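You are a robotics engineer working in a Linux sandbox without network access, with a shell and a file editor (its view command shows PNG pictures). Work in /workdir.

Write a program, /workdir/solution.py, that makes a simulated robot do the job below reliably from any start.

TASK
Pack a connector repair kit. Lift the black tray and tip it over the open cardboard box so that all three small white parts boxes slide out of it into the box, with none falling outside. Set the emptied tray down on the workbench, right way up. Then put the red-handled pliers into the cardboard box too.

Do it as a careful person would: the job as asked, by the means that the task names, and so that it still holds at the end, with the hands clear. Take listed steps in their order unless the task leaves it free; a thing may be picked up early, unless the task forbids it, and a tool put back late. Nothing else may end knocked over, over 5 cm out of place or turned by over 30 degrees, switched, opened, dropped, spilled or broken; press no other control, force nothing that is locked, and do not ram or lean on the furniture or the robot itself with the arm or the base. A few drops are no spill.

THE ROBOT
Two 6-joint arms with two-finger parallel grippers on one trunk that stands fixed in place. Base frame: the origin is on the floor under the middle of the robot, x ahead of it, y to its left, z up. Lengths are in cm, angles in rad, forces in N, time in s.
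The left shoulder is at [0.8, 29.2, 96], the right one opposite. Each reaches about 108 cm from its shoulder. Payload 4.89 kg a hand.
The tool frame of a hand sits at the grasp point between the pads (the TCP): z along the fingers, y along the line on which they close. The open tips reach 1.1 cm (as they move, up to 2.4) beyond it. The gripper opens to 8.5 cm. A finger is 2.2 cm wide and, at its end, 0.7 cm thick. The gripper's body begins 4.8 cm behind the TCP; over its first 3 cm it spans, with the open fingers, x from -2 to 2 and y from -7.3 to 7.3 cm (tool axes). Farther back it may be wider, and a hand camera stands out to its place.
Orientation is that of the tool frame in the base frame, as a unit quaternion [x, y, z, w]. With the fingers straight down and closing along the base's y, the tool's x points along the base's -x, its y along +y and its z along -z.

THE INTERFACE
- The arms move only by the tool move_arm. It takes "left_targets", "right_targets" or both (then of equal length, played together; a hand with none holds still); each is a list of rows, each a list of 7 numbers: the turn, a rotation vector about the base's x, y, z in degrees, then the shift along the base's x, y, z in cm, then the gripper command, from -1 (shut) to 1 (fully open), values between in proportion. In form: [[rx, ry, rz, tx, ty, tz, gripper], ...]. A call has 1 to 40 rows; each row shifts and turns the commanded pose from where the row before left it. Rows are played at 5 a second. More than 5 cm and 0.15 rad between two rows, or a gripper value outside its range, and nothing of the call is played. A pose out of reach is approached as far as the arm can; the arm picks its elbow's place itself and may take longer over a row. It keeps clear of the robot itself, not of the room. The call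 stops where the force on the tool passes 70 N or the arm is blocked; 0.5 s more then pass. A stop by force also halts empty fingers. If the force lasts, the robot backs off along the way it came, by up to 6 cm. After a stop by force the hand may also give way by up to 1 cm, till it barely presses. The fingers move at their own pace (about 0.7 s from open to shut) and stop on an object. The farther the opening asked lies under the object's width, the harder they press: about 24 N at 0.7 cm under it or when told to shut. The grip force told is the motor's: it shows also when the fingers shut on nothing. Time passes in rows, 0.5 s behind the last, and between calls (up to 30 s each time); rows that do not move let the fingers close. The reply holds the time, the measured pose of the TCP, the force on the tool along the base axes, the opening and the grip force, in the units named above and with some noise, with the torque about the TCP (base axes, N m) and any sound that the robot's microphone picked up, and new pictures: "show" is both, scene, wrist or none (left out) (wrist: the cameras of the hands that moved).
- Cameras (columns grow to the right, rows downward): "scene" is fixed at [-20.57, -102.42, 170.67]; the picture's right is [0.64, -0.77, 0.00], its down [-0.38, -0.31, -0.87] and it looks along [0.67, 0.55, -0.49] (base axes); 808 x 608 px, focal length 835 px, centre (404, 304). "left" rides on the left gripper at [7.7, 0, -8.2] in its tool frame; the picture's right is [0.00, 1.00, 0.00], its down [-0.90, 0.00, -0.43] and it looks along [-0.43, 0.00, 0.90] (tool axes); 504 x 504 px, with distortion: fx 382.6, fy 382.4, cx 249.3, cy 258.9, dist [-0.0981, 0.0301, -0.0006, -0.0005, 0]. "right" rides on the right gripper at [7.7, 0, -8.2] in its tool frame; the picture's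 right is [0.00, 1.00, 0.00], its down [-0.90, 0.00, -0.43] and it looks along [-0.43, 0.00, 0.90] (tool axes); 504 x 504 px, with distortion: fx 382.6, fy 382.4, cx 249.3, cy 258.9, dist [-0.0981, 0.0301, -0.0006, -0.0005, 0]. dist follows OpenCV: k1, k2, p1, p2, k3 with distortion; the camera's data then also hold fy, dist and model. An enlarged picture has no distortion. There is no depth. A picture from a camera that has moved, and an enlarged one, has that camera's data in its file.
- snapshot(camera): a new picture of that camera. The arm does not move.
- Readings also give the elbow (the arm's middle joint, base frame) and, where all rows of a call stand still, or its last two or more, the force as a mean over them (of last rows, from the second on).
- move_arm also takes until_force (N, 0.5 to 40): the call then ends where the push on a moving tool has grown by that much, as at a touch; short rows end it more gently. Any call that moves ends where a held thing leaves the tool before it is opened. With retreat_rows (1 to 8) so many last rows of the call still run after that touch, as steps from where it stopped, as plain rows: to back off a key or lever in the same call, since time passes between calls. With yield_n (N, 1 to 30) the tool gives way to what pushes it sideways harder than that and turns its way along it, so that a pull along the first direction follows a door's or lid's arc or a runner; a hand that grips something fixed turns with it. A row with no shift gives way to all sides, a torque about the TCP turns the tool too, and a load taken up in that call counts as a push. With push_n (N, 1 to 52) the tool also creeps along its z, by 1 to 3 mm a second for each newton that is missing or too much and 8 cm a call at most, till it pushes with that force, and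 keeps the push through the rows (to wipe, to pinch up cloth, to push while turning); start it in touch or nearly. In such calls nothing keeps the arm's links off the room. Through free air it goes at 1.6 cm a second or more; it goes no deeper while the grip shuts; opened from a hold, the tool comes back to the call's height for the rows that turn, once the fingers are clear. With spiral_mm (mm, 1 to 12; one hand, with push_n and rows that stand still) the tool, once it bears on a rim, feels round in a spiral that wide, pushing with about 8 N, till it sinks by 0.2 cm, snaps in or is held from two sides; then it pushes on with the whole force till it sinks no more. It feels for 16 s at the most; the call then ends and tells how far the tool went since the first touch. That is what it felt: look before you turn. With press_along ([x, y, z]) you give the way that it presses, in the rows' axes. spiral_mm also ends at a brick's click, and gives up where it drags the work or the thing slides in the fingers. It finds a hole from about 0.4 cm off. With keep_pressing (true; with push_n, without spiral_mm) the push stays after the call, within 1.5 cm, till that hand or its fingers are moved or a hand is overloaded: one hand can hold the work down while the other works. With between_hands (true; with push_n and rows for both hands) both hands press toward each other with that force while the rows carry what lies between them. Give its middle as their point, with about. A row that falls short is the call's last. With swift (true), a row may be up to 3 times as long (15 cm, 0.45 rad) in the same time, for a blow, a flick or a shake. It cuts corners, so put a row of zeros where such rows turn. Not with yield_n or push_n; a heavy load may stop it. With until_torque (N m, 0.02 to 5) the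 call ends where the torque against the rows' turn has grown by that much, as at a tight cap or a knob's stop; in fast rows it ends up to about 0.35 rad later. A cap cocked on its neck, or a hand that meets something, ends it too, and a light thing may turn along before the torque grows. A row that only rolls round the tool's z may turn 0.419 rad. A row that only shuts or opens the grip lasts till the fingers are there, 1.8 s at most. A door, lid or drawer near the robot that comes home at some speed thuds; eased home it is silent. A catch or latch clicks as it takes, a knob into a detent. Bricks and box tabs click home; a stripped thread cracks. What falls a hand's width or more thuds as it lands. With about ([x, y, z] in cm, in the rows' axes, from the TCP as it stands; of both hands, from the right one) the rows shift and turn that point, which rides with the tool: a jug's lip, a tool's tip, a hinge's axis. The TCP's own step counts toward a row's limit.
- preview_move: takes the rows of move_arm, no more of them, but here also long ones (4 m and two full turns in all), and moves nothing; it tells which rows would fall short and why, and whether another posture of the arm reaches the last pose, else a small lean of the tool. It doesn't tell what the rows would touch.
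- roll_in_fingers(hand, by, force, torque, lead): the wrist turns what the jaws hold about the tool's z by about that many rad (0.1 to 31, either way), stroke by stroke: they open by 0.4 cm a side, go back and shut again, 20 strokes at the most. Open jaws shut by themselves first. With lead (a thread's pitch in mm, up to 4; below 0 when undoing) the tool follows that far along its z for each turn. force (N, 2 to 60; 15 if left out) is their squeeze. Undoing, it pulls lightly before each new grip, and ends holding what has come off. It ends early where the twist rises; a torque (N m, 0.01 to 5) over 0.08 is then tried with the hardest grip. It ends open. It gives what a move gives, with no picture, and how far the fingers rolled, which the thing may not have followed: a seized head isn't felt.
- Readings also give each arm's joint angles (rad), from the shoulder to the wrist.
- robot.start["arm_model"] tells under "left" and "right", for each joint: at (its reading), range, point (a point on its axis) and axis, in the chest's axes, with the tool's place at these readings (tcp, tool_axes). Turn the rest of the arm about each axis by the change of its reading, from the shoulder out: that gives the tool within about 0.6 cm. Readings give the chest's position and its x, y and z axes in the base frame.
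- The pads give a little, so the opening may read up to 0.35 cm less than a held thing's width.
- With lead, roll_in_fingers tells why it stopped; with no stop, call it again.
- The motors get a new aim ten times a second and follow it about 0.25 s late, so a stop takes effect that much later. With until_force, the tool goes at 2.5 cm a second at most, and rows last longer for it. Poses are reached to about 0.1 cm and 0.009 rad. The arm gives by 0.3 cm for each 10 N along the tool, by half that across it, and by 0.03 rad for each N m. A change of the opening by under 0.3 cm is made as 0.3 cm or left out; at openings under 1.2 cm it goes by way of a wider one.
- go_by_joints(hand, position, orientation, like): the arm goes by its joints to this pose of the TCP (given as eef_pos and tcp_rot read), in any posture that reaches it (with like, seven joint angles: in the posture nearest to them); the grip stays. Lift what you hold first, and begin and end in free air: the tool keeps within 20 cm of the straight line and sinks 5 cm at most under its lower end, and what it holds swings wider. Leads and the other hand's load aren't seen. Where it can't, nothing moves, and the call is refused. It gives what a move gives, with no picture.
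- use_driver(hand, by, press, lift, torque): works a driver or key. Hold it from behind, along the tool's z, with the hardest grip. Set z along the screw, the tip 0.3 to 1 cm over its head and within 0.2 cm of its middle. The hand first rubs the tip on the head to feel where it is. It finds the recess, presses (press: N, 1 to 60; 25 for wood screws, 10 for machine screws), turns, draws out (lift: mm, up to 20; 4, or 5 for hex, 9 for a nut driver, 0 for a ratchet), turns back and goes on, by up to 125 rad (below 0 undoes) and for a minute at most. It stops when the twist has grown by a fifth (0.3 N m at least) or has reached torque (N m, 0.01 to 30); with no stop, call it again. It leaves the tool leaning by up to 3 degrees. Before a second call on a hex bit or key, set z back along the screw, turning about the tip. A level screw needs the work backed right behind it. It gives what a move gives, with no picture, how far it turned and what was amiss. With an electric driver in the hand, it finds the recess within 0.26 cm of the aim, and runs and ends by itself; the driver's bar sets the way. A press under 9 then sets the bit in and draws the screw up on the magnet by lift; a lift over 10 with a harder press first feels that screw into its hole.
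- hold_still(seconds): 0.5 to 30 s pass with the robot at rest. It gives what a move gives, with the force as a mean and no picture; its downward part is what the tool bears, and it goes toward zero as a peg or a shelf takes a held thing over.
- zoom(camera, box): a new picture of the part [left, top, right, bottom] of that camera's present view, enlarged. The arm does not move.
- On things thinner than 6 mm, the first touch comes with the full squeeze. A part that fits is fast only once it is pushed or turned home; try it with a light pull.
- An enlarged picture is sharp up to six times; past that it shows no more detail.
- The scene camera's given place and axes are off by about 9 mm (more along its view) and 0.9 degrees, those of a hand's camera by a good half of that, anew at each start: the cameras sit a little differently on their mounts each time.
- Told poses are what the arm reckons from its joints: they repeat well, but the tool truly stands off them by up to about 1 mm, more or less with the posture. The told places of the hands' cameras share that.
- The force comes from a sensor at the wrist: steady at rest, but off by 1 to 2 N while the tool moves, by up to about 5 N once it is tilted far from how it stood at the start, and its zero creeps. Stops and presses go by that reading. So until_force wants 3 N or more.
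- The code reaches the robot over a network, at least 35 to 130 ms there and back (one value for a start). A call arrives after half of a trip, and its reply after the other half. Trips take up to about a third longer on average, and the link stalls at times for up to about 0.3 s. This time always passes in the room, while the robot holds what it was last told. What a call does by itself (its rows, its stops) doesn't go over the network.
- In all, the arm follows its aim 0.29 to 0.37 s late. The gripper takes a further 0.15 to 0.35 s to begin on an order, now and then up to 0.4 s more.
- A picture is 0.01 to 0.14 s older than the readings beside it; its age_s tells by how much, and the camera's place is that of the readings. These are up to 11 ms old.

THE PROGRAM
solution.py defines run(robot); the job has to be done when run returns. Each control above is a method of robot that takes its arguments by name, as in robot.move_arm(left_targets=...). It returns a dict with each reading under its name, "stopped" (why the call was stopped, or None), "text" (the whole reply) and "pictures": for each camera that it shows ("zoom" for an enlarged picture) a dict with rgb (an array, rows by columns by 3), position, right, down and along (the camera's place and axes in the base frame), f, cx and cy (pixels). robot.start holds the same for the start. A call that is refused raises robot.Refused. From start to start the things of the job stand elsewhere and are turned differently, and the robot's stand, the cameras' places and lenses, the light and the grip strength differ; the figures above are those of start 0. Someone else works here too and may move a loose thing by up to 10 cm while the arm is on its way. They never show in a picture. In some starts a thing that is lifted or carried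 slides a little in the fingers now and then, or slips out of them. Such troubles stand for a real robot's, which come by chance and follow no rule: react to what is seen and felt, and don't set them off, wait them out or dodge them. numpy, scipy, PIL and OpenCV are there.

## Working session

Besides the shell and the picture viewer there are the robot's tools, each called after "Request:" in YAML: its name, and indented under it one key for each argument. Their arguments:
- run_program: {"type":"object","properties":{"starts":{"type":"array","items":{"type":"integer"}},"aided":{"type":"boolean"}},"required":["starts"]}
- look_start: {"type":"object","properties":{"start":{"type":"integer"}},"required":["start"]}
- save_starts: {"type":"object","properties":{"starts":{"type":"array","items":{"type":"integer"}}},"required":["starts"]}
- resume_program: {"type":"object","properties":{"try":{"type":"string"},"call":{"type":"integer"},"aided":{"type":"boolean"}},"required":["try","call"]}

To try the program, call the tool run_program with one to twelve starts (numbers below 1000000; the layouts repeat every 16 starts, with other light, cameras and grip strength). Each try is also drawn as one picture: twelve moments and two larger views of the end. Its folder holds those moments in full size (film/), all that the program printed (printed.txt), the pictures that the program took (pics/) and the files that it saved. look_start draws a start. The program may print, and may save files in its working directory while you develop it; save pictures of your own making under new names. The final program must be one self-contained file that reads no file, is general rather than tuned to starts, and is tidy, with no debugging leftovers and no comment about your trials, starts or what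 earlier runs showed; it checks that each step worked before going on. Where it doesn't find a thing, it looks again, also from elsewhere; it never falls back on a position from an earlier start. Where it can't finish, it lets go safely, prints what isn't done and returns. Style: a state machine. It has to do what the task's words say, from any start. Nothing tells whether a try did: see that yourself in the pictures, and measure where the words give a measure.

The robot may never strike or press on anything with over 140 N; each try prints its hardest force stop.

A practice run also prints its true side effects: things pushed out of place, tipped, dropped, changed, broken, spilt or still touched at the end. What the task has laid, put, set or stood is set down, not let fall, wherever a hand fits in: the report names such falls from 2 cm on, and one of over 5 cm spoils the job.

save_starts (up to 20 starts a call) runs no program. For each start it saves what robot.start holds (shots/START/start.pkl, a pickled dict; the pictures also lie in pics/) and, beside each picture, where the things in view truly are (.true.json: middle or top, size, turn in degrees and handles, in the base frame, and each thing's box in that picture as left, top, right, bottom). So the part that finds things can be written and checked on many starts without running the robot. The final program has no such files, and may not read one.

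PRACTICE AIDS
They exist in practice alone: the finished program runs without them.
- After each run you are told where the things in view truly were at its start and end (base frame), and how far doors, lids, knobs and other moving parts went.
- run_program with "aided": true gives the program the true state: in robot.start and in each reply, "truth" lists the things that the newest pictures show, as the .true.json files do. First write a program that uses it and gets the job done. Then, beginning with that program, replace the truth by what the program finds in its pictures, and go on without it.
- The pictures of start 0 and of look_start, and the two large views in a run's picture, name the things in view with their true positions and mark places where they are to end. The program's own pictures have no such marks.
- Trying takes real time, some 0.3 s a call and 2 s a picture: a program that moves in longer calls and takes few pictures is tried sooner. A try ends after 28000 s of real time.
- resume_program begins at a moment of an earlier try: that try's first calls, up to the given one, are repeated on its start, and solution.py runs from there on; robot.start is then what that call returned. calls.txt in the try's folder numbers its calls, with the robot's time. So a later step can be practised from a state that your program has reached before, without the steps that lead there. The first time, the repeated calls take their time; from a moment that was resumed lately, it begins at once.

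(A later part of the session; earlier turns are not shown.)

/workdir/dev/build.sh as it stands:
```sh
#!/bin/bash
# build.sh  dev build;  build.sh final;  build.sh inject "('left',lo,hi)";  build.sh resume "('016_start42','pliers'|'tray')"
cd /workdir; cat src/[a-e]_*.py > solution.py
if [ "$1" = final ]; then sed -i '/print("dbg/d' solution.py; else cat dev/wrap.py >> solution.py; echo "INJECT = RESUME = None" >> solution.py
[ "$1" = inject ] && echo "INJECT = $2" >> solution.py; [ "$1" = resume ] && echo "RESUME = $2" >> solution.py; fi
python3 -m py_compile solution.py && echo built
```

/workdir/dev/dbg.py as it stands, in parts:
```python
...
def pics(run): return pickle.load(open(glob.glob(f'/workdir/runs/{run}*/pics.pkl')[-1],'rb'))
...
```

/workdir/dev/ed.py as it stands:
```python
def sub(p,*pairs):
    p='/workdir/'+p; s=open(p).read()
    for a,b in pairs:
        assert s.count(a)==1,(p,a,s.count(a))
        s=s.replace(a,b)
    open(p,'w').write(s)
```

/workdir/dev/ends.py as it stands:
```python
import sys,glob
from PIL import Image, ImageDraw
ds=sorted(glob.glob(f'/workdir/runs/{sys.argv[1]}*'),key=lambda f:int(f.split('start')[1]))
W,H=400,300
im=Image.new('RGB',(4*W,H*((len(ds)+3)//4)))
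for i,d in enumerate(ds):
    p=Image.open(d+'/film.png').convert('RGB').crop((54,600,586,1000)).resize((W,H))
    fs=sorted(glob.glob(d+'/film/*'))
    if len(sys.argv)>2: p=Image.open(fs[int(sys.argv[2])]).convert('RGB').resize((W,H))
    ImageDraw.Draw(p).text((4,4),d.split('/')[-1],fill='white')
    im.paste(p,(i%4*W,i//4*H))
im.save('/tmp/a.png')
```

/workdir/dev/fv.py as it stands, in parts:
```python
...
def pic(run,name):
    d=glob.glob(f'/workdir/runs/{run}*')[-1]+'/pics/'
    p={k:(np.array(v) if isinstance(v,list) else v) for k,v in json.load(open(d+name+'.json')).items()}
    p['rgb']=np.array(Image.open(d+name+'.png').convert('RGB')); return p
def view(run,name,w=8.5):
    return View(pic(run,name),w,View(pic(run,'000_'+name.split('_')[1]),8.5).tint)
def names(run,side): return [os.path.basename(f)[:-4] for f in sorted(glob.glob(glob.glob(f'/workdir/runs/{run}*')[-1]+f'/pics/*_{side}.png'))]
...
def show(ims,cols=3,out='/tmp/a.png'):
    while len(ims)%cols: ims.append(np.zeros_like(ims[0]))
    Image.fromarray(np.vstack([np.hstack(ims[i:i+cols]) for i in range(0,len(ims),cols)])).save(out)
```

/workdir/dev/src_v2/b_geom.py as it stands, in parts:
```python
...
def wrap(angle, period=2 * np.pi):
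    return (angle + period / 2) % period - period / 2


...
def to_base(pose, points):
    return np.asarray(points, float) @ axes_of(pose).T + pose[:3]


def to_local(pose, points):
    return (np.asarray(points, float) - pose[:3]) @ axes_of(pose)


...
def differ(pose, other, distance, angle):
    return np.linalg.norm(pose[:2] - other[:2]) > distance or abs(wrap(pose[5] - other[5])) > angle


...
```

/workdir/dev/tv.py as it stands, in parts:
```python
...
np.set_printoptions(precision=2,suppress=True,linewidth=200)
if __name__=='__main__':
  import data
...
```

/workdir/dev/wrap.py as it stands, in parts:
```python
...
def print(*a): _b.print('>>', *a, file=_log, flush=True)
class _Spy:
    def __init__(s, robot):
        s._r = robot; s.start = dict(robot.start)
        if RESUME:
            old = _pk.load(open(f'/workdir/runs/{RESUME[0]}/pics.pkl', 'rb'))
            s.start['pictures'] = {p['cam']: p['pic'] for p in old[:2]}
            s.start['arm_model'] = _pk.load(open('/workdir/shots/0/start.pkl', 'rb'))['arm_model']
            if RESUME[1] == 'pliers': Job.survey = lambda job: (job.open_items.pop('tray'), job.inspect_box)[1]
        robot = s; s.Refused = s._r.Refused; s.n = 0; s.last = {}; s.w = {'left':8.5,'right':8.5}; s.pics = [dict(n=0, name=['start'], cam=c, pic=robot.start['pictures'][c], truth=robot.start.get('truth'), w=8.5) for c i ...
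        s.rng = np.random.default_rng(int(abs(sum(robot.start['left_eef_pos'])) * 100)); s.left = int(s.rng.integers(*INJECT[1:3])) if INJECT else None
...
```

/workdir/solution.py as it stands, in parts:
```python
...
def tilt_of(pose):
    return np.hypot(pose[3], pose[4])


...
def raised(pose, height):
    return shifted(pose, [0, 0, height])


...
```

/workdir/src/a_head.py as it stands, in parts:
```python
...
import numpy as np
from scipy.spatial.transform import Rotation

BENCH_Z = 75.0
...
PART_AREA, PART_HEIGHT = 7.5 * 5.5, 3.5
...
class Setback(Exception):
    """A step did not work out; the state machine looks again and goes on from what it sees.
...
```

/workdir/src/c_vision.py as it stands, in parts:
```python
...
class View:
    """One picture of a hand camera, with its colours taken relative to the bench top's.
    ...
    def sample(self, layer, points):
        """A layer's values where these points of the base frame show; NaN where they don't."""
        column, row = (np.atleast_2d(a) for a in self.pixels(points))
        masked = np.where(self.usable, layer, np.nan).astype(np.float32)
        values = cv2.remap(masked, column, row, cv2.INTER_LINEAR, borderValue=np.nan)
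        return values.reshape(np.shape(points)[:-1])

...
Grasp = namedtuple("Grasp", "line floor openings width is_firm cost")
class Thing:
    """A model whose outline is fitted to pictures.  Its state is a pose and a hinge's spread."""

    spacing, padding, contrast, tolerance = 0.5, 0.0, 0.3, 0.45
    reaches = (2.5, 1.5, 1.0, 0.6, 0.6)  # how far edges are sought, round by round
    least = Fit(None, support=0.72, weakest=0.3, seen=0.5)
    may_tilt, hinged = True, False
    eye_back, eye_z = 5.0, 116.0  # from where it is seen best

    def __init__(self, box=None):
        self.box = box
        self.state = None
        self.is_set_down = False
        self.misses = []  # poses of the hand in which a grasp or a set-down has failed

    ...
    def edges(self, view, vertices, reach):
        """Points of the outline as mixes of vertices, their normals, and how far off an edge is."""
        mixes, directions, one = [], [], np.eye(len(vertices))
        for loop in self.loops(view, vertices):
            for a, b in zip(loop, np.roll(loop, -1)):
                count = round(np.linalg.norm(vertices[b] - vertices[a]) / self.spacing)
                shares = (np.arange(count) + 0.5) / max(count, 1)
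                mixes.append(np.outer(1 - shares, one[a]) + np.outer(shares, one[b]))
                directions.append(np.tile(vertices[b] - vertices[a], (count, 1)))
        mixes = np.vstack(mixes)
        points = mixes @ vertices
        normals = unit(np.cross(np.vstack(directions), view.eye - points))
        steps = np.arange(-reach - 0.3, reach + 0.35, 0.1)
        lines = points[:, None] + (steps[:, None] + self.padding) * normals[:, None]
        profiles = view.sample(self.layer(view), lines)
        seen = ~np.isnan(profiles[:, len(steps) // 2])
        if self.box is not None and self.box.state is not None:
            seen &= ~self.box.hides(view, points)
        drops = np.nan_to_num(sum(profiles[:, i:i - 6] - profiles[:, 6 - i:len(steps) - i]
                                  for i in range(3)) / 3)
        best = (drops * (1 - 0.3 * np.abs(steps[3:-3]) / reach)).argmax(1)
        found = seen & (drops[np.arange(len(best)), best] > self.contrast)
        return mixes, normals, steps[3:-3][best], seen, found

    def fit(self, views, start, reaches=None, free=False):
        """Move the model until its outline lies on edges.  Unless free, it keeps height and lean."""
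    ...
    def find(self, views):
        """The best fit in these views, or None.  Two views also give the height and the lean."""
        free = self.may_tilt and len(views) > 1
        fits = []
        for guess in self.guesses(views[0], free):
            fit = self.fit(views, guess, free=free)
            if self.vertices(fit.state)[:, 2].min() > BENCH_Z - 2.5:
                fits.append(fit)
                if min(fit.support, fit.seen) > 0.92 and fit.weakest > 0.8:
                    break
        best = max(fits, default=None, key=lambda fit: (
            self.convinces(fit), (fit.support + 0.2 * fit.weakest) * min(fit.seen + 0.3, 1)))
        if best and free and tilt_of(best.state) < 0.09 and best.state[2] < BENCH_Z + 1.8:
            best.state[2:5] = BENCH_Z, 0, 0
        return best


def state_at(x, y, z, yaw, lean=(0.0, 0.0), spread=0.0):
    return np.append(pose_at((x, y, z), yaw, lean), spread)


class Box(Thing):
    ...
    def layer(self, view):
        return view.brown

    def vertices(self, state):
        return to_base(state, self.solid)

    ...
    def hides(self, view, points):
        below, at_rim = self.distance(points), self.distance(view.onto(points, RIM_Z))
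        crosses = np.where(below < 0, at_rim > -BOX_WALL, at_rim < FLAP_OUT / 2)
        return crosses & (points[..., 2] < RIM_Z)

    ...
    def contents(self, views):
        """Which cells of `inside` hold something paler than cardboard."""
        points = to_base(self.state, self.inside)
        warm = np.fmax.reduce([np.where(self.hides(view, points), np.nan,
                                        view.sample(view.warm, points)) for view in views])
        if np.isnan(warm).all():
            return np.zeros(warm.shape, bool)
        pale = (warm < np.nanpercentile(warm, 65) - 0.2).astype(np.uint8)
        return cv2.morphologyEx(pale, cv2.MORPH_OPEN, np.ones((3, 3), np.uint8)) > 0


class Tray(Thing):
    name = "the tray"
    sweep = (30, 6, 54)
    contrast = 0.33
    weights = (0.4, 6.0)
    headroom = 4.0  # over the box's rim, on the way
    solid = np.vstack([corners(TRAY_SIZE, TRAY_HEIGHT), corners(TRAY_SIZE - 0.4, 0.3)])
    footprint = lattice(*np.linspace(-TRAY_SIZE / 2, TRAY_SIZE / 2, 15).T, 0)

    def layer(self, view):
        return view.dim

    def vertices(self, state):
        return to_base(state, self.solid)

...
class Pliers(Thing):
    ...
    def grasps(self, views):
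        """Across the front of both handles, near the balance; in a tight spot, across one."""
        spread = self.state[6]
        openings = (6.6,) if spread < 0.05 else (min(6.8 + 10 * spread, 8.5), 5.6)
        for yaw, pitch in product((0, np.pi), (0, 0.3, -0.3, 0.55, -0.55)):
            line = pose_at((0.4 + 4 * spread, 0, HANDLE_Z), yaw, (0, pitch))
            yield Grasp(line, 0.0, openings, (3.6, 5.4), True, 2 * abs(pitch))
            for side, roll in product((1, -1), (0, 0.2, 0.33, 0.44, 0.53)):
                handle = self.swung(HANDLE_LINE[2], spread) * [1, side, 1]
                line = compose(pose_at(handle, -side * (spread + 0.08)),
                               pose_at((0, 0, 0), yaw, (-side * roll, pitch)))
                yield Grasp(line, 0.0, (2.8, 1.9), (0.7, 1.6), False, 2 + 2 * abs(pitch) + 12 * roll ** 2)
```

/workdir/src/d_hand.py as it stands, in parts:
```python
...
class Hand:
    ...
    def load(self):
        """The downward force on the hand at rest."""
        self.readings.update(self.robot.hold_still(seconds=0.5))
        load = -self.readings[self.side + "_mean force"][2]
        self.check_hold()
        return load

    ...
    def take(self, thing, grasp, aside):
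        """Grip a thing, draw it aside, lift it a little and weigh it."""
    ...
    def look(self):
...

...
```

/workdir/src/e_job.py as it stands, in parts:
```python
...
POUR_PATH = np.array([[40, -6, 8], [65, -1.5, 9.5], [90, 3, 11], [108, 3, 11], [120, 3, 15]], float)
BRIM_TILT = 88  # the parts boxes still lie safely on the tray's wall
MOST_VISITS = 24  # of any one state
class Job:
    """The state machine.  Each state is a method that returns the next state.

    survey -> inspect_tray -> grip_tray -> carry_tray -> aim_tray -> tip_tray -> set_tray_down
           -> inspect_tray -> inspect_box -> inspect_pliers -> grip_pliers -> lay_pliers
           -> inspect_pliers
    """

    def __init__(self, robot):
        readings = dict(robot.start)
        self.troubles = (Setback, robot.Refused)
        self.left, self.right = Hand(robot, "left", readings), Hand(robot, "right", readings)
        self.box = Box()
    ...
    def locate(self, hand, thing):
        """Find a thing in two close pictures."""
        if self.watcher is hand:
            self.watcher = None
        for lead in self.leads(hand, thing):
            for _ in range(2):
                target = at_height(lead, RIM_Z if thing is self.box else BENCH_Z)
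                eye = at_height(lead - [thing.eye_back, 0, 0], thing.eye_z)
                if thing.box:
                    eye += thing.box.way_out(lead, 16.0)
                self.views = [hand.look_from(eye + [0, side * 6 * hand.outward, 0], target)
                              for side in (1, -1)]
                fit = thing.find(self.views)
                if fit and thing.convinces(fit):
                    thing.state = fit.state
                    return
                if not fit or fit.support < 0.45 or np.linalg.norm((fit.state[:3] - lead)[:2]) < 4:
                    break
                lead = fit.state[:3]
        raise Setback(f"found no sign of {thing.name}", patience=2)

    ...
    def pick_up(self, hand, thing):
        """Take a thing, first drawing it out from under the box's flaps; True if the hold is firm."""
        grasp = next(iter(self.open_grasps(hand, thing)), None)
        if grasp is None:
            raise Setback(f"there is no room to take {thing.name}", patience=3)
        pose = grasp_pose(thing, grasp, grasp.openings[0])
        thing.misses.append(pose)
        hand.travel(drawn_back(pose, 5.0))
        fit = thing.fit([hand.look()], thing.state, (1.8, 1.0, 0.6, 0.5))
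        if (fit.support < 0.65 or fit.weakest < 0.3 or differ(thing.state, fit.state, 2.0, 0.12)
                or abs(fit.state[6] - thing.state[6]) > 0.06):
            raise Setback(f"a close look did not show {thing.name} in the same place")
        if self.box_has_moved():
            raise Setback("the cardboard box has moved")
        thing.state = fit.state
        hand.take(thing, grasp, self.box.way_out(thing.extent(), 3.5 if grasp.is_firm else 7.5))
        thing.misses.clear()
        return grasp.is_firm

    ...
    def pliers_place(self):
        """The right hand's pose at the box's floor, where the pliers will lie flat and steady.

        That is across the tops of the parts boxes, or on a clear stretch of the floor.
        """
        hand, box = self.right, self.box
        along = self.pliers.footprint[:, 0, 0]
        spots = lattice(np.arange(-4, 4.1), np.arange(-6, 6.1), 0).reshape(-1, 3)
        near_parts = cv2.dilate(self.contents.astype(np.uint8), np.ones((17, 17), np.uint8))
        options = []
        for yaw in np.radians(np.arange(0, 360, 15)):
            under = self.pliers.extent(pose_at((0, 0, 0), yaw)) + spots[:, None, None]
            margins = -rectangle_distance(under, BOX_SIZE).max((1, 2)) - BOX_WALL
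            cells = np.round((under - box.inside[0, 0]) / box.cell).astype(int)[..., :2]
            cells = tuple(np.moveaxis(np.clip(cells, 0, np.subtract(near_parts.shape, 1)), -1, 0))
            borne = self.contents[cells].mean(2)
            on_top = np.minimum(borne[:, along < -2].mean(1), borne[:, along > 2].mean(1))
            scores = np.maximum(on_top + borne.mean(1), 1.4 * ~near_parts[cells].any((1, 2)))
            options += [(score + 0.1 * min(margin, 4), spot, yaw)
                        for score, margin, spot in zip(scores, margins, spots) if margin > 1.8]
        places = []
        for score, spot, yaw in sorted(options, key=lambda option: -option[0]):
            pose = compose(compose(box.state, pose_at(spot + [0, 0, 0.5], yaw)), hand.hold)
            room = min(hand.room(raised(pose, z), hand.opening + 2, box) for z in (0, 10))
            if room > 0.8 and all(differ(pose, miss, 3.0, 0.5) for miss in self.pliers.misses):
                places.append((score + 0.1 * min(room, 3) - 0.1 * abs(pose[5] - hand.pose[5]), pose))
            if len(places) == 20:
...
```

View /tmp/a.png

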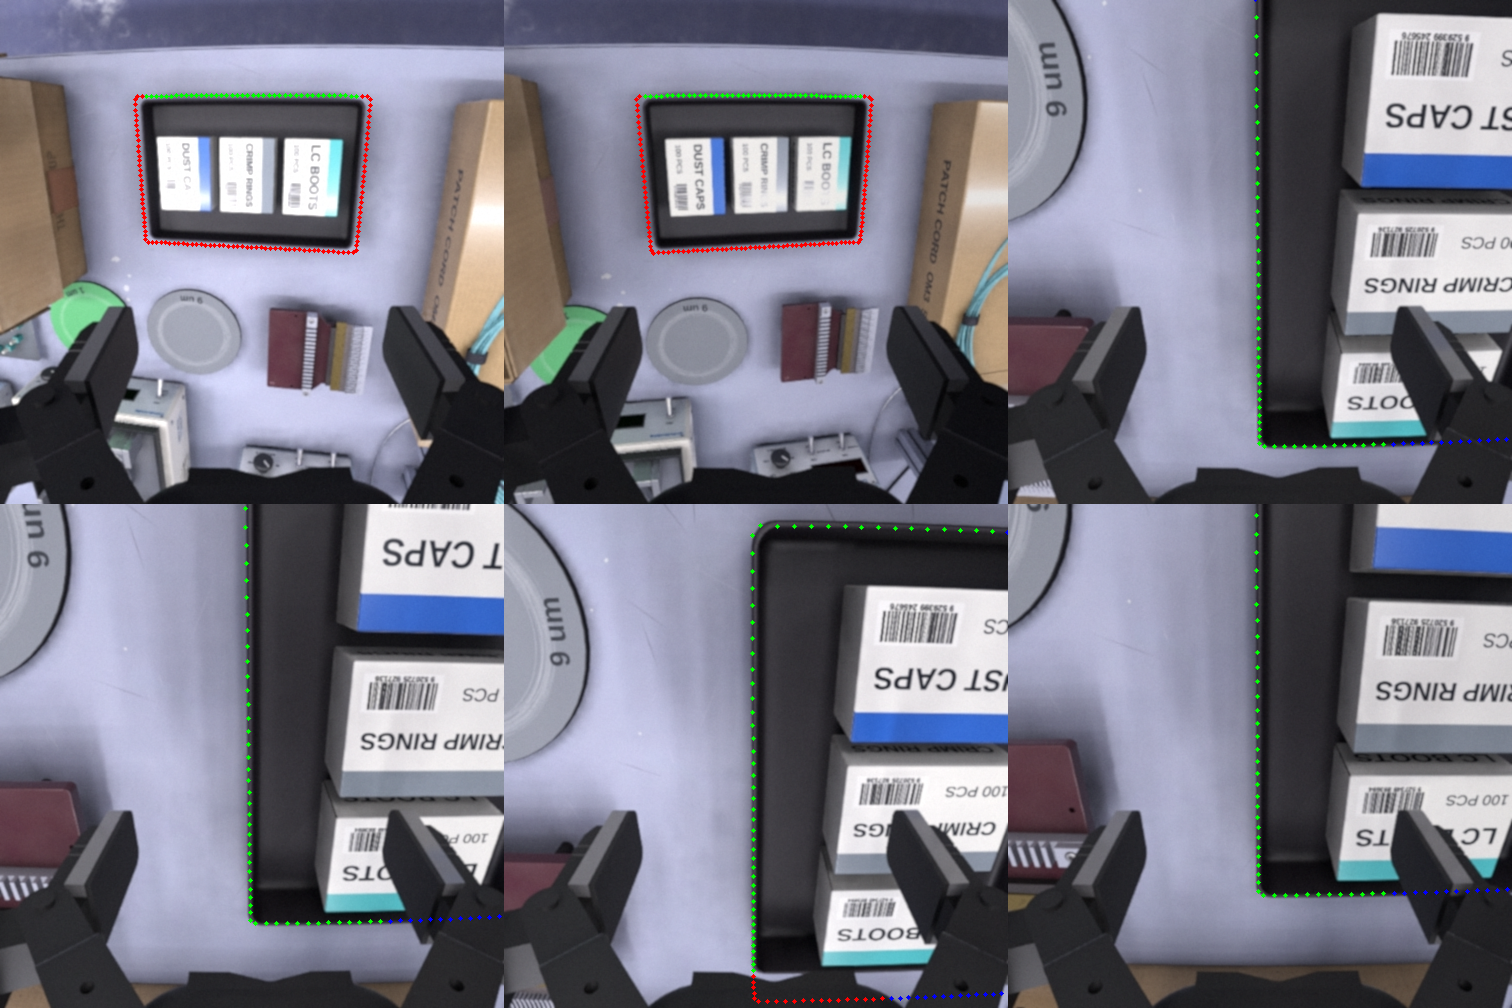

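Request:
save_starts:
  starts: [216]

```text
shots/216: start.pkl, pics/000_scene.true.json, pics/000_right.true.json, pics/000_left.true.json
```

```bash
cd /workdir/dev; python3 - <<'EOF'
from fv import *
np.set_printoptions(precision=2,suppress=True,linewidth=200)
for d in sorted(glob.glob('/workdir/runs/02[23]_*')):
    run=d.split('/')[-1]
    N=names(run,'left'); R=names(run,'right')
    box=Box(); box.state=box.find([view(run,n) for n in R[2:4]]).state
    t=Tray(box); vs=[view(run,n) for n in N[2:4]]
    f=t.find(vs); g=t.fit(vs,f.state,free=True)
    h=t.fit([view(run,N[4])],f.state,(1.8,1.0,0.6,0.5))
    p=vs[0].picture
    print(run,p['f'],p['cx'],'free',g.state[:5],'close-far',(h.state-f.state)[[0,1,5]],np.array(h[1:]))
EOF
```

```text
022_start200 382.6 249.3 free [76.79 30.16 74.99 -0.    0.01] close-far [-0.02  0.67  0.  ] [1.   1.   0.39]
022_start201 382.6 249.3 free [77.17 29.68 75.06 -0.01  0.02] close-far [-0.16  1.44  0.  ] [0.8 0.  0.5]
022_start202 382.6 249.3 free [72.16 29.04 73.89 -0.01  0.05] close-far [ 0.37  0.25 -0.  ] [1.   1.   0.39]
022_start203 382.6 249.3 free [82.12 25.06 74.8   0.    0.01] close-far [-0.22  0.42  0.  ] [1.   1.   0.38]
022_start204 382.6 249.3 free [82.82 24.64 74.51  0.    0.  ] close-far [-0.65  1.36  0.  ] [0.92 0.6  0.49]
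022_start205 382.6 249.3 free [72.14 35.32 74.    0.01  0.03] close-far [-0.53 -1.05  0.  ] [1.   1.   0.35]
022_start206 382.6 249.3 free [72.14 29.89 74.24  0.    0.01] close-far [-0.01 -0.22  0.  ] [1.   1.   0.37]
022_start207 382.6 249.3 free [72.1  29.84 74.35 -0.    0.01] close-far [-0.02 -0.15  0.  ] [0.98 0.93 0.38]
022_start208 382.6 249.3 free [77.53 29.94 74.23 -0.    0.02] close-far [-0.53  0.02  0.01] [1.   1.   0.37]
022_start209 382.6 249.3 free [81.28 29.85 74.59 -0.01  0.01] close-far [ 0.65 -0.31  0.  ] [1.   1.   0.39]
022_start210 382.6 249.3 free [76.9  25.37 74.66  0.01  0.01] close-far [-0.35 -0.41  0.01] [1.   1.   0.37]
022_start211 382.6 249.3 free [77.31 30.19 73.67 -0.01  0.05] close-far [-0.73 -1.25  0.01] [1.   1.   0.35]
023_start212 382.6 249.3 free [72.72 29.59 74.17 -0.01  0.01] close-far [-0.5   0.63  0.01] [1.   1.   0.37]
023_start213 382.6 249.3 free [76.42 24.71 75.94 -0.    0.01] close-far [0.69 1.84 0.  ] [0.82 0.59 0.45]
023_start214 382.6 249.3 free [72.19 35.4  74.53  0.01  0.02] close-far [-0.46  0.12  0.  ] [1.   1.   0.37]
023_start215 382.6 249.3 free [72.12 30.19 74.78  0.    0.01] close-far [-0.42  0.24  0.01] [0.98 0.93 0.38]
023_start216 382.6 249.3 free [76.71 30.4  73.29 -0.    0.07] close-far [-0.23 -2.43  0.  ] [1.   1.   0.33]
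023_start217 382.6 249.3 free [77.43 30.02 74.15  0.01  0.02] close-far [-0.53 -0.09  0.  ] [1.   1.   0.37]
023_start218 382.6 249.3 free [72.61 29.82 74.17  0.    0.02] close-far [-0.37  0.18  0.  ] [1.   1.   0.38]
023_start219 382.6 249.3 free [82.18 25.16 74.9   0.01  0.01] close-far [-0.27  0.9   0.  ] [1.   1.   0.39]
023_start220 382.6 249.3 free [82.54 25.23 74.12  0.    0.02] close-far [-0.92 -0.51  0.01] [1.   1.   0.37]
023_start221 382.6 249.3 free [71.04 34.33 75.36 -0.02  0.01] close-far [1.19 0.64 0.  ] [1.   1.   0.41]
023_start222 382.6 249.3 free [72.51 30.81 73.91  0.01  0.04] close-far [-0.98 -1.2   0.01] [1.   1.   0.35]
023_start223 382.6 249.3 free [71.91 30.26 74.32  0.01  0.01] close-far [-0.12 -0.63  0.  ] [1.   1.   0.37]
```

```bash
cd /workdir/dev; python3 - <<'EOF'
import json,glob
S={}
for f in glob.glob('/workdir/shots/*/pics/000_scene.true.json'):
    d=json.load(open(f)); d=d if isinstance(d,list) else d.get('things',d)
    for t in d:
        if t['name'] in('black tray','open cardboard box'): S.setdefault((t['name'],str(t.get('size'))),[]).append(f.split('/')[3])
for k,v in S.items(): print(k,len(v),'216' in v)
EOF
```

```text
('black tray', '[22.5, 15.0, 3.0]') 49 True
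('open cardboard box', '[30.8, 26.7, 16.0]') 49 True
```

```bash
cd /workdir/dev
cat > cl.py <<'EOF'
from fv import *
import pickle
np.set_printoptions(precision=2,suppress=True,linewidth=200)
LAY={}
for s in list(range(16)):
    d=json.load(open(f'/workdir/shots/{s}/pics/000_scene.true.json')); d=d if isinstance(d,list) else d['things']
    LAY[s]=[t for t in d if t['name']=='black tray'][0]
    LAY[s]=np.array(LAY[s].get('centre',LAY[s].get('middle')))
def cases():
    out=[]
    for d in sorted(glob.glob('/workdir/runs/01[3467]_*')+glob.glob('/workdir/runs/02[1-9]_*')):
        run=d.split('/')[-1]; s=int(run.split('start')[1])
        N=names(run,'left'); R=names(run,'right')
        if N[1:5]!=['013_left','015_left','018_left','021_left'] and len(N)<5: continue
        if any(o[0]==s for o in out): continue
        box=Box(); box.state=box.find([view(run,n) for n in R[2:4]]).state
        out.append((s,box,[view(run,n) for n in N[2:5]],LAY[s%16]))
    return out
EOF
python3 - <<'EOF'
from cl import *
C=cases(); print(len(C))
rows=[]
for pad in (0,-0.1,-0.2):
  Tray.padding=pad; rows=[]
  for s,box,V,tr in C:
    t=Tray(box); f=t.find(V[:2]); g=t.fit(V[:2],f.state,free=True)
    h=t.fit(V[2:],f.state,(1.8,1.0,0.6,0.5))
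    st=f.state.copy(); st[2]=g.state[2]
    k=t.fit(V[2:],st,(1.8,1.0,0.6,0.5))
    rows.append([s,*(f.state[:2]-tr[:2]),g.state[2]-75,g.state[4],*(h.state[:2]-tr[:2]),h.weakest,*(k.state[:2]-tr[:2]),k.weakest])
  r=np.array(rows); ok=np.abs(r[:,5])<1.5
  print(pad,'far xy, z, lean | close xy weakest | close(z) xy weakest'); print(' mean',r[ok,1:].mean(0)); print(' std ',r[ok,1:].std(0)); print(' max ',r[ok,1:].max(0)); print(' min ',r[ok,1:].min(0))
print(r[~ok | (r[:,10]<0.7)| (np.abs(r[:,9])>1.2)])
EOF
```

```text
60
0 far xy, z, lean | close xy weakest | close(z) xy weakest
 mean [ 0.14  0.02 -0.6   0.02 -0.13 -0.04  0.97 -0.15  0.78  0.81]
 std  [0.44 0.39 0.55 0.02 0.27 0.77 0.15 0.28 0.46 0.37]
 max  [0.98 1.12 0.94 0.08 0.53 1.56 1.   0.59 1.71 1.  ]
 min  [-0.96 -0.97 -1.79 -0.   -0.83 -2.07  0.   -0.86 -0.57  0.  ]
-0.1 far xy, z, lean | close xy weakest | close(z) xy weakest
 mean [ 0.12  0.02 -0.3   0.01 -0.03  0.13  0.95 -0.05  0.53  0.85]
 std  [0.45 0.39 0.56 0.01 0.27 0.76 0.19 0.27 0.46 0.34]
 max  [0.94 1.13 1.22 0.06 0.64 1.54 1.   0.67 1.41 1.  ]
 min  [-0.99 -0.96 -1.46 -0.01 -0.73 -1.89  0.   -0.74 -0.9   0.  ]
-0.2 far xy, z, lean | close xy weakest | close(z) xy weakest
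 mean [ 0.1   0.03  0.03 -0.    0.06  0.26  0.84  0.06  0.25  0.95]
 std  [0.45 0.39 0.59 0.01 0.27 0.75 0.32 0.27 0.46 0.15]
 max  [0.92 1.12 1.5  0.02 0.74 1.53 1.   0.77 1.09 1.  ]
 min  [-1.02 -0.93 -1.19 -0.03 -0.64 -1.73  0.   -0.62 -1.16  0.  ]
[[204.     0.72  -0.35   0.15  -0.03   0.38   0.89   0.53   0.38   0.86   0.47]
 [212.     0.7   -0.41  -0.17  -0.01   0.42   0.59   0.98   0.42   0.84   0.  ]
 [213.    -0.59  -0.34   1.5   -0.03   0.31  -0.6    0.18   0.21  -0.36   0.56]]
```

```bash
cd /workdir/dev; rm -rf src_v3; cp -r ../src src_v3; cp ../solution.py solution_v3_24of24.py; python3 - <<'EOF'
from ed import sub
sub('src/c_vision.py',
("""    spacing, padding, contrast, tolerance = 0.5, 0.0, 0.3, 0.45
""","""    spacing, padding, contrast, tolerance = 0.5, 0.0, 0.3, 0.45
    bleed = 0.0  # the angle by which the blur of a bright ground eats into the outline
"""),
("""        lines = points[:, None] + (steps[:, None] + self.padding) * normals[:, None]
        profiles = view.sample(self.layer(view), lines)
        seen = ~np.isnan(profiles[:, len(steps) // 2])
        if self.box is not None and self.box.state is not None:
            seen &= ~self.box.hides(view, points)
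""","""        padding = self.padding - self.bleed * np.linalg.norm(view.eye - points, axis=1, keepdims=True)
        lines = points[:, None] + (steps + padding)[..., None] * normals[:, None]
        profiles = view.sample(self.layer(view), lines)
        if self.box is not None and self.box.state is not None:
            profiles[self.box.hides(view, points)] = np.nan
"""),
("""        found = seen & (drops[np.arange(len(best)), best] > self.contrast)
""","""        found = drops[np.arange(len(best)), best] > self.contrast
        seen = found | ~np.isnan(profiles).any(1)
"""),
("""    contrast = 0.33
""","""    contrast, bleed = 0.33, 0.005
"""))
EOF
cat > cl2.py <<'EOF'
from cl import *
import cl,fv
C=cases(); print(len(C))
def go(label,fn):
  rows=[]
  for s,box,V,tr in C:
    t=Tray(box); f=t.find(V[:2]); g=t.fit(V[:2],f.state,free=True)
    k=fn(t,V,f,g)
    rows.append([s,*(f.state[:2]-tr[:2]),g.state[2]-75,tilt_of(g.state),*(k.state[:2]-tr[:2]),*(k.state-f.state)[[0,1,5]],k.support,k.weakest])
  r=np.array(rows); print(label,'\n       far xy, z, tilt | close xy | close-far x y yaw | support weakest')
  for n in('mean','std','max','min'): print(' %4s'%n,getattr(r[:,1:],n)(0))
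  print(r[(r[:,11]<0.7)| (np.hypot(r[:,7],r[:,8])>1.5)])
R=(1.8,1.0,0.6,0.5)
if __name__=='__main__':
  go('plain',lambda t,V,f,g:t.fit(V[2:],f.state,R))
  go('z',lambda t,V,f,g:t.fit(V[2:],raised(f.state,g.state[2]-75),R))
  go('z.8',lambda t,V,f,g:t.fit(V[2:],raised(f.state,0.8*(g.state[2]-75)),R))
  go('z free',lambda t,V,f,g:t.fit(V[2:],raised(f.state,g.state[2]-75),R,free=True))
EOF
python3 cl2.py
```

```text
60
plain 
       far xy, z, tilt | close xy | close-far x y yaw | support weakest
 mean [ 0.1   0.03  0.04  0.01 -0.05  0.24 -0.15  0.22  0.    0.99  0.99]
  std [0.45 0.39 0.58 0.01 0.27 0.79 0.52 0.86 0.   0.03 0.07]
  max [0.93 1.12 1.5  0.03 0.64 1.87 1.33 2.2  0.02 1.   1.  ]
  min [-1.02 -0.94 -1.17  0.   -0.76 -1.87 -1.17 -2.21 -0.01  0.87  0.43]
[[  0.    -0.96  -0.15   1.37   0.01   0.12   1.29   1.09   1.44  -0.01   0.98   1.  ]
 [  1.     0.69  -0.56  -0.72   0.02   0.08   0.84  -0.62   1.4    0.01   0.87   0.43]
 [ 58.     0.93   0.19   0.13   0.02  -0.24   1.13  -1.17   0.95   0.02   1.     1.  ]
 [201.     0.13  -0.36   0.75   0.01   0.12   1.33  -0.02   1.69   0.     1.     1.  ]
 [213.    -0.59  -0.34   1.5    0.03   0.2    1.87   0.8    2.2    0.     0.9    1.  ]
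 [216.    -0.27   0.33  -1.1    0.02  -0.47  -1.87  -0.2   -2.21  -0.     1.     1.  ]
 [221.    -1.02  -0.72   1.03   0.01   0.31   0.59   1.33   1.31  -0.01   0.99   1.  ]]
z 
       far xy, z, tilt | close xy | close-far x y yaw | support weakest
 mean [ 0.1   0.03  0.04  0.01 -0.06  0.12 -0.16  0.09  0.    1.    1.  ]
  std [0.45 0.39 0.58 0.01 0.27 0.49 0.51 0.61 0.   0.   0.01]
  max [0.93 1.12 1.5  0.03 0.65 1.06 1.19 1.57 0.01 1.   1.  ]
  min [-1.02 -0.94 -1.17  0.   -0.74 -1.34 -1.17 -1.15 -0.    0.97  0.96]
[[ 46.     0.67  -0.51  -1.17   0.02   0.22   1.06  -0.46   1.57   0.     0.97   0.96]
 [202.     0.16  -0.94  -0.5    0.03   0.65   0.51   0.49   1.45   0.     1.     1.  ]]
z.8 
       far xy, z, tilt | close xy | close-far x y yaw | support weakest
 mean [ 0.1   0.03  0.04  0.01 -0.06  0.15 -0.16  0.12  0.    1.    1.  ]
  std [0.45 0.39 0.58 0.01 0.27 0.45 0.51 0.59 0.   0.01 0.01]
  max [0.93 1.12 1.5  0.03 0.65 1.08 1.22 1.59 0.02 1.   1.  ]
  min [-1.02 -0.94 -1.17  0.   -0.74 -0.98 -1.16 -1.09 -0.01  0.96  0.93]
[[ 46.     0.67  -0.51  -1.17   0.02   0.22   1.08  -0.45   1.59   0.     0.96   0.93]
 [202.     0.16  -0.94  -0.5    0.03   0.65   0.51   0.48   1.45   0.     1.     1.  ]]
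z free 
       far xy, z, tilt | close xy | close-far x y yaw | support weakest
 mean [ 0.1   0.03  0.04  0.01 -0.15  0.5  -0.25  0.48  0.    1.    1.  ]
  std [0.45 0.39 0.58 0.01 0.28 0.72 0.53 0.63 0.   0.01 0.  ]
  max [0.93 1.12 1.5  0.03 0.53 2.52 1.21 1.72 0.01 1.   1.  ]
  min [-1.02 -0.94 -1.17  0.   -0.9  -0.54 -1.22 -0.17 -0.01  0.94  0.98]
[[  0.    -0.96  -0.15   1.37   0.01   0.01   1.35   0.97   1.5   -0.01   1.     1.  ]
 [  1.     0.69  -0.56  -0.72   0.02  -0.02   0.79  -0.72   1.35   0.01   0.99   0.98]
 [ 10.    -0.27   0.28   0.69   0.01  -0.36   1.79  -0.09   1.51   0.     1.     1.  ]
 [ 12.     0.01   0.35   0.83   0.02  -0.29   1.85  -0.3    1.5    0.     1.     1.  ]
 [  8.    -0.85  -0.01   0.8    0.    -0.17   1.45   0.68   1.46  -0.01   1.     1.  ]
 [ 43.     0.15   0.8   -0.29   0.02  -0.81   2.52  -0.96   1.72   0.01   0.94   1.  ]
 [ 46.     0.67  -0.51  -1.17   0.02   0.11   1.11  -0.56   1.61   0.01   1.     1.  ]
 [ 57.    -0.41   0.01   0.64   0.01  -0.01   1.58   0.4    1.57  -0.     0.98   1.  ]
 [ 59.     0.2    0.7   -0.3    0.01  -0.66   2.36  -0.86   1.66   0.01   1.     1.  ]
 [210.    -0.16   0.37   0.27   0.01  -0.51   1.86  -0.35   1.49   0.     1.     1.  ]
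 [221.    -1.02  -0.72   1.03   0.01   0.2    0.82   1.21   1.55  -0.01   1.     1.  ]]
```

```bash
cd /workdir/dev; cat > cl3.py <<'EOF'
from cl2 import *
import copy
def back(v,d):
    v=copy.copy(v); v.eye=v.eye+d*v.picture['along']; return v
go('cam',lambda t,V,f,g:t.fit([back(V[2],g.state[2]-75)],f.state,R))
# pliers
def truth(T):
    t=[t for t in T or [] if t['name']=='pliers']
    if not t: return None
    t=t[0]; p=state_at(*t['centre'][:2],75,np.radians(t['yaw'])); p[:3]=to_base(p,[0,0.75,0]); return p,t
rows=[]
for f in sorted(glob.glob('/workdir/runs/01[3467]_*/pics.pkl')+glob.glob('/workdir/runs/021_*/pics.pkl')):
    P=[p for p in pickle.load(open(f,'rb')) if p['cam']=='right']; tint=View(P[0]['pic'],8.5).tint
    i=[i for i,p in enumerate(P) if 'grip_pliers' in p['name']]
    if not i: continue
    Q=P[i[0]-2:i[0]+1]; V=[View(p['pic'],p['w'],tint) for p in Q]; t0,t1=truth(Q[1]['truth']),truth(Q[2]['truth'])
    if t0 is None or t1 is None or t0[1]['centre']!=t1[1]['centre']: continue
    th=Pliers(); a=th.find(V[:2]); g=th.fit(V[:2],a.state,free=True)
    h=th.fit(V[2:],a.state,R); k=th.fit([back(V[2],g.state[2]-75)],a.state,R)
    rows.append([g.state[2]-75,tilt_of(g.state),*a[1:3],*to_local(t0[0],a.state[:3])[:2],*to_local(t0[0],h.state[:3])[:2],*h[1:3],h.state[6]-a.state[6],*to_local(t0[0],k.state[:3])[:2],*k[1:3],k.state[6]-a.state[6]])
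r=np.array(rows); print(len(r),'z tilt sup weak far xy | plain xy sup weak dspread| cam xy sup weak dspread')
for n in('mean','std','max','min'): print(' %4s'%n,getattr(r,n)(0))
EOF
python3 cl3.py
```

```text
60
cam 
       far xy, z, tilt | close xy | close-far x y yaw | support weakest
 mean [ 0.1   0.03  0.04  0.01 -0.06  0.15 -0.16  0.12  0.    1.    1.  ]
  std [0.45 0.39 0.58 0.01 0.27 0.45 0.51 0.57 0.   0.01 0.01]
  max [0.93 1.12 1.5  0.03 0.65 1.07 1.19 1.36 0.01 1.   1.  ]
  min [-1.02 -0.94 -1.17  0.   -0.74 -1.09 -1.16 -1.43 -0.    0.97  0.96]
[]
29 z tilt sup weak far xy | plain xy sup weak dspread| cam xy sup weak dspread
 mean [-0.01  0.05  1.    1.   -0.14  0.08 -0.1  -0.01  0.99  0.99  0.   -0.09 -0.01  0.98  0.99 -0.  ]
  std [0.11 0.02 0.   0.   0.44 0.38 0.37 0.32 0.03 0.02 0.   0.36 0.32 0.02 0.02 0.01]
  max [0.24 0.12 1.   1.   0.63 0.64 0.71 0.68 1.   1.   0.01 0.73 0.67 1.   1.   0.01]
  min [-0.18  0.02  0.99  1.   -1.24 -0.78 -1.25 -0.7   0.9   0.91 -0.01 -1.22 -0.7   0.92  0.93 -0.01]
```

```bash
cd /workdir/dev; python3 - <<'EOF'
from ed import sub
sub('src/c_vision.py',
("""        self.is_set_down = False
""","""        self.depth_error = 0.0  # of the camera along its view, as the thing's size has shown it
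        self.is_set_down = False
"""),
("""        if best and free and tilt_of(best.state) < 0.09 and best.state[2] < BENCH_Z + 1.8:
            best.state[2:5] = BENCH_Z, 0, 0
        return best
""","""        self.depth_error = 0.0
        if best and free and tilt_of(best.state) < 0.09 and best.state[2] < BENCH_Z + 2.5:
            self.depth_error = best.state[2] - BENCH_Z
            best.state[2:5] = BENCH_Z, 0, 0
        return best

    def confirm(self, view):
        \"\"\"Refine the state in a close picture, which has to show the thing where it was found.\"\"\"
        view.eye = view.eye + self.depth_error * np.asarray(view.picture["along"])
        fit = self.fit([view], self.state, (1.8, 1.0, 0.6, 0.5))
        if (fit.support < 0.65 or fit.weakest < 0.3 or differ(self.state, fit.state, 2.3, 0.12)
                or abs(fit.state[6] - self.state[6]) > 0.06):
            raise Setback(f"a close look did not show {self.name} in the same place")
        self.state = fit.state
"""),
("if self.vertices(fit.state)[:, 2].min() > BENCH_Z - 2.5:","if self.vertices(fit.state)[:, 2].min() > BENCH_Z - 3.0:"),
("""                yield Grasp(line, 0.0, (2.8, 1.9), (0.7, 1.6), False, 2 + 2 * abs(pitch) + 12 * roll ** 2)""",
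"""                yield Grasp(line, 0.0, (2.8, 1.9), (0.7, 1.6), False,
                            2 + 2 * abs(pitch) + 12 * roll ** 2)"""))
sub('src/e_job.py',
("""        fit = thing.fit([hand.look()], thing.state, (1.8, 1.0, 0.6, 0.5))
        if (fit.support < 0.65 or fit.weakest < 0.3 or differ(thing.state, fit.state, 2.0, 0.12)
                or abs(fit.state[6] - thing.state[6]) > 0.06):
            raise Setback(f"a close look did not show {thing.name} in the same place")
""","""        thing.confirm(hand.look())
"""),
("""        thing.state = fit.state
        hand.take(""","""        hand.take("""))
EOF
python3 - <<'EOF'
from fv import *
np.set_printoptions(precision=2,suppress=True,linewidth=200)
run='023_start212'; R=names(run,'right'); print(R)
run2='023_start214'; R2=names(run2,'right'); print(R2)
ims=[pic(run,n)['rgb'] for n in R[-9:-3]]+[pic(run2,R2[i])['rgb'] for i in (7,-1)]
show([cv2.resize(i,(380,380),interpolation=cv2.INTER_AREA) for i in ims],4)
EOF
sed -n 56,100p ../runs/023_start212/calls.txt | tr '\n' ';'
```

```text
['000_right', '004_right', '006_right', '008_right', '011_right', '022_right', '034_right', '053_right', '055_right', '060_right', '063_right', '065_right', '068_right', '083_right', '085_right', '088_right', '105_right', '107_right', '109_right', '131_right', '133_right']
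['000_right', '003_right', '006_right', '008_right', '011_right', '022_right', '034_right', '053_right', '055_right', '060_right', '063_right', '065_right', '068_right', '072_right', '074_right', '077_right', '113_right', '116_right']
56 97.0 s move_arm;57 98.2 s move_arm;58 99.3 s hold_still;59 101.5 s move_arm;60 103.2 s move_arm;61 104.3 s hold_still;62 105.9 s move_arm;63 108.1 s move_arm;64 110.9 s move_arm;65 111.0 s snapshot;66 112.6 s move_arm;67 112.7 s snapshot;68 118.9 s move_arm;69 119.0 s snapshot;70 119.2 s snapshot;71 120.8 s move_arm;72 123.6 s move_arm;73 124.8 s move_arm;74 125.9 s hold_still;75 128.3 s move_arm;76 129.9 s move_arm;77 131.0 s hold_still;78 133.3 s move_arm;79 134.9 s move_arm;80 136.6 s move_arm;81 138.8 s move_arm;82 143.4 s move_arm;83 143.5 s snapshot;84 145.1 s move_arm;85 145.2 s snapshot;86 149.6 s move_arm;87 149.7 s snapshot;88 149.9 s snapshot;89 151.6 s move_arm;90 154.3 s move_arm;91 155.5 s move_arm;92 156.6 s hold_still;93 159.1 s move_arm;94 160.6 s move_arm;95 161.7 s hold_still;96 167.7 s move_arm;97 167.8 s snapshot;98 170.0 s move_arm;99 173.7 s move_arm;100 174.9 s move_arm;
```

View /tmp/a.png

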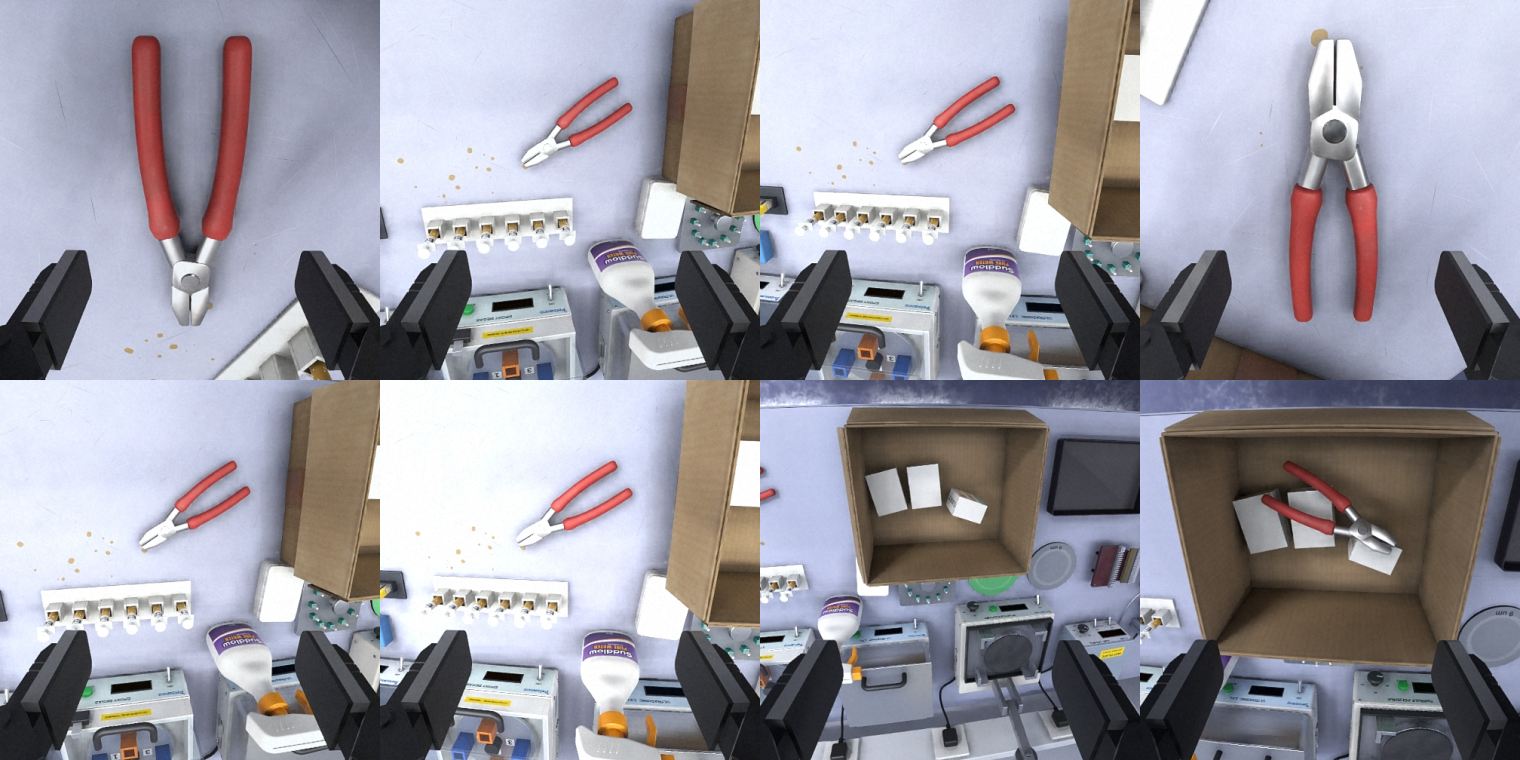

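```bash
cd /workdir/dev; cat > tall.py <<'EOF'
from fv import *
import pickle
np.set_printoptions(precision=2,suppress=True,linewidth=200)
def disc(d): n=int(round(d/0.25))|1; return cv2.getStructuringElement(cv2.MORPH_ELLIPSE,(n,n))
out=[]
for f in sorted(glob.glob('/workdir/runs/01[34567]_*/pics.pkl')+glob.glob('/workdir/runs/021_*/pics.pkl')):
    P=[p for p in pickle.load(open(f,'rb')) if p['cam']=='right']; tint=View(P[0]['pic'],8.5).tint
    Q=[p for p in P if 'inspect_box' in p['name']][-2:]
    if len(Q)<2: continue
    zs=[t['centre'][2] for t in Q[1]['truth'] or [] if t['name']=='parts box']
    out.append((f.split('/')[-2],[View(p['pic'],p['w'],tint) for p in Q],zs))
r='023_start214'; R=names(r,'right'); out.append((r,[view(r,n) for n in R[7:9]],[79.5,77.3,77.3]))
ims=[]
for r,V,zs in out:
    b=Box(); b.state=b.find(V).state; c=b.contents(V).astype(np.uint8)
    res=[]
    for d in (4.25,4.75,5.25):
        flat=cv2.dilate(cv2.morphologyEx(c,cv2.MORPH_OPEN,disc(d)),disc(2.25))
        tall=cv2.morphologyEx(c&(1-flat),cv2.MORPH_OPEN,disc(1.75)); res.append(tall.sum()/16)
    if max(zs)>77.5 or max(res)>0: print(r,zs,res); ims.append(np.repeat((c*100+tall*155)[...,None],3,2))
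print(len(out)); show([cv2.resize(i,None,fx=2,fy=2,interpolation=0) for i in ims],6)
EOF
python3 tall.py
```

```text
015_start29 [79.3, 79.3, 79.3] [np.float64(71.375), np.float64(71.375), np.float64(71.375)]
016_start43 [77.3, 79.3, 77.3] [np.float64(0.0), np.float64(27.0), np.float64(27.0)]
017_start52 [77.3, 77.3, 79.3] [np.float64(20.75), np.float64(20.75), np.float64(20.75)]
023_start214 [79.5, 77.3, 77.3] [np.float64(29.4375), np.float64(29.4375), np.float64(29.4375)]
40
```

```bash
cd /workdir/dev; python3 - <<'EOF'
from ed import sub
sub('src/c_vision.py',
("""        pale = (warm < np.nanpercentile(warm, 65) - 0.2).astype(np.uint8)
        return cv2.morphologyEx(pale, cv2.MORPH_OPEN, np.ones((3, 3), np.uint8)) > 0
""","""        return self.wider_than(warm < np.nanpercentile(warm, 65) - 0.2, 1.0)

    def on_edge(self, contents):
        \"\"\"The cells of parts boxes that stand on edge, and so are narrower than lying ones.\"\"\"
        lying = self.grown(self.wider_than(contents, 4.75), 1.0)
        return self.wider_than(contents & ~lying, 1.75)

    def grown(self, cells, margin):
        return distance_transform_edt(~cells) * self.cell <= margin if cells.any() else cells

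    def wider_than(self, cells, width):
        return self.grown(~self.grown(~cells, width / 2), width / 2)
"""))
sub('src/a_head.py',("from scipy.spatial","from scipy.ndimage import distance_transform_edt\nfrom scipy.spatial"))
sub('src/e_job.py',
("""        That is across the tops of the parts boxes, or on a clear stretch of the floor.
""","""        That is across the tops of lying parts boxes, or on a clear stretch of the floor.
"""),
("""        near_parts = cv2.dilate(self.contents.astype(np.uint8), np.ones((17, 17), np.uint8))
""","""        near_parts, near_tall = box.grown(self.contents, 2.0), box.grown(box.on_edge(self.contents), 1.2)
"""),
("""            options += [(score""","""            scores -= 1.5 * near_tall[cells].any((1, 2))
            options += [(score"""))
sub('dev/wrap.py',
("""            old = _pk.load(open(f'/workdir/runs/{RESUME[0]}/pics.pkl', 'rb'))
            s.start['pictures'] = {p['cam']: p['pic'] for p in old[:2]}
""","""            import json; from PIL import Image
            def old(c):
                d = f'/workdir/runs/{RESUME[0]}/pics/000_{c}'
                return dict(json.load(open(d + '.json')), rgb=np.array(Image.open(d + '.png').convert('RGB')))
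            s.start['pictures'] = {c: {k: np.array(v) if isinstance(v, list) else v for k, v in old(c).items()} for c in ('left', 'right')}
"""))
EOF
python3 - <<'EOF'
s=open('tall.py').read().split("ims=[]")[0]
exec(s)
A=[]
for r,V,zs in out:
    b=Box(); b.state=b.find(V).state; c=b.contents(V); a=b.on_edge(c).sum()/16; A.append(c.sum()/16/PART_AREA)
    if max(zs)>77.5 or a>0: print(r,zs,a,A[-1])
print(np.sort(A))
EOF
cd ..; dev/build.sh resume "('023_start214','pliers')"; sed -n 34,40p runs/023_start214/calls.txt; grep -n "inspect_box" runs/016_start43/log.txt runs/017_start52/log.txt | cut -c1-90 | awk -F: '!s[$1]++'
```

```text
015_start29 [79.3, 79.3, 79.3] 71.875 1.7424242424242424
016_start43 [77.3, 79.3, 77.3] 26.875 2.796969696969697
017_start52 [77.3, 77.3, 79.3] 20.5 2.6424242424242426
023_start214 [79.5, 77.3, 77.3] 28.6875 2.8363636363636364
[1.74 2.64 2.8  2.84 3.03 3.06 3.09 3.09 3.09 3.1  3.11 3.11 3.12 3.13 3.13 3.14 3.14 3.16 3.17 3.18 3.18 3.18 3.19 3.19 3.2  3.2  3.2  3.21 3.22 3.22 3.22 3.27 3.28 3.28 3.29 3.29 3.29 3.36 3.4
 3.44]
built
34 62.1 s move_arm
35 64.1 s move_arm
36 67.8 s move_arm
37 67.9 s snapshot
38 69.5 s move_arm
39 69.7 s snapshot
40 73.0 s move_arm
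runs/016_start43/log.txt:55:39 move<travel<aim<look_from<locate<inspect_box t=74.8 r [75.6
runs/017_start52/log.txt:56:39 move<travel<aim<look_from<locate<inspect_box t=72.2 r [72.0
```

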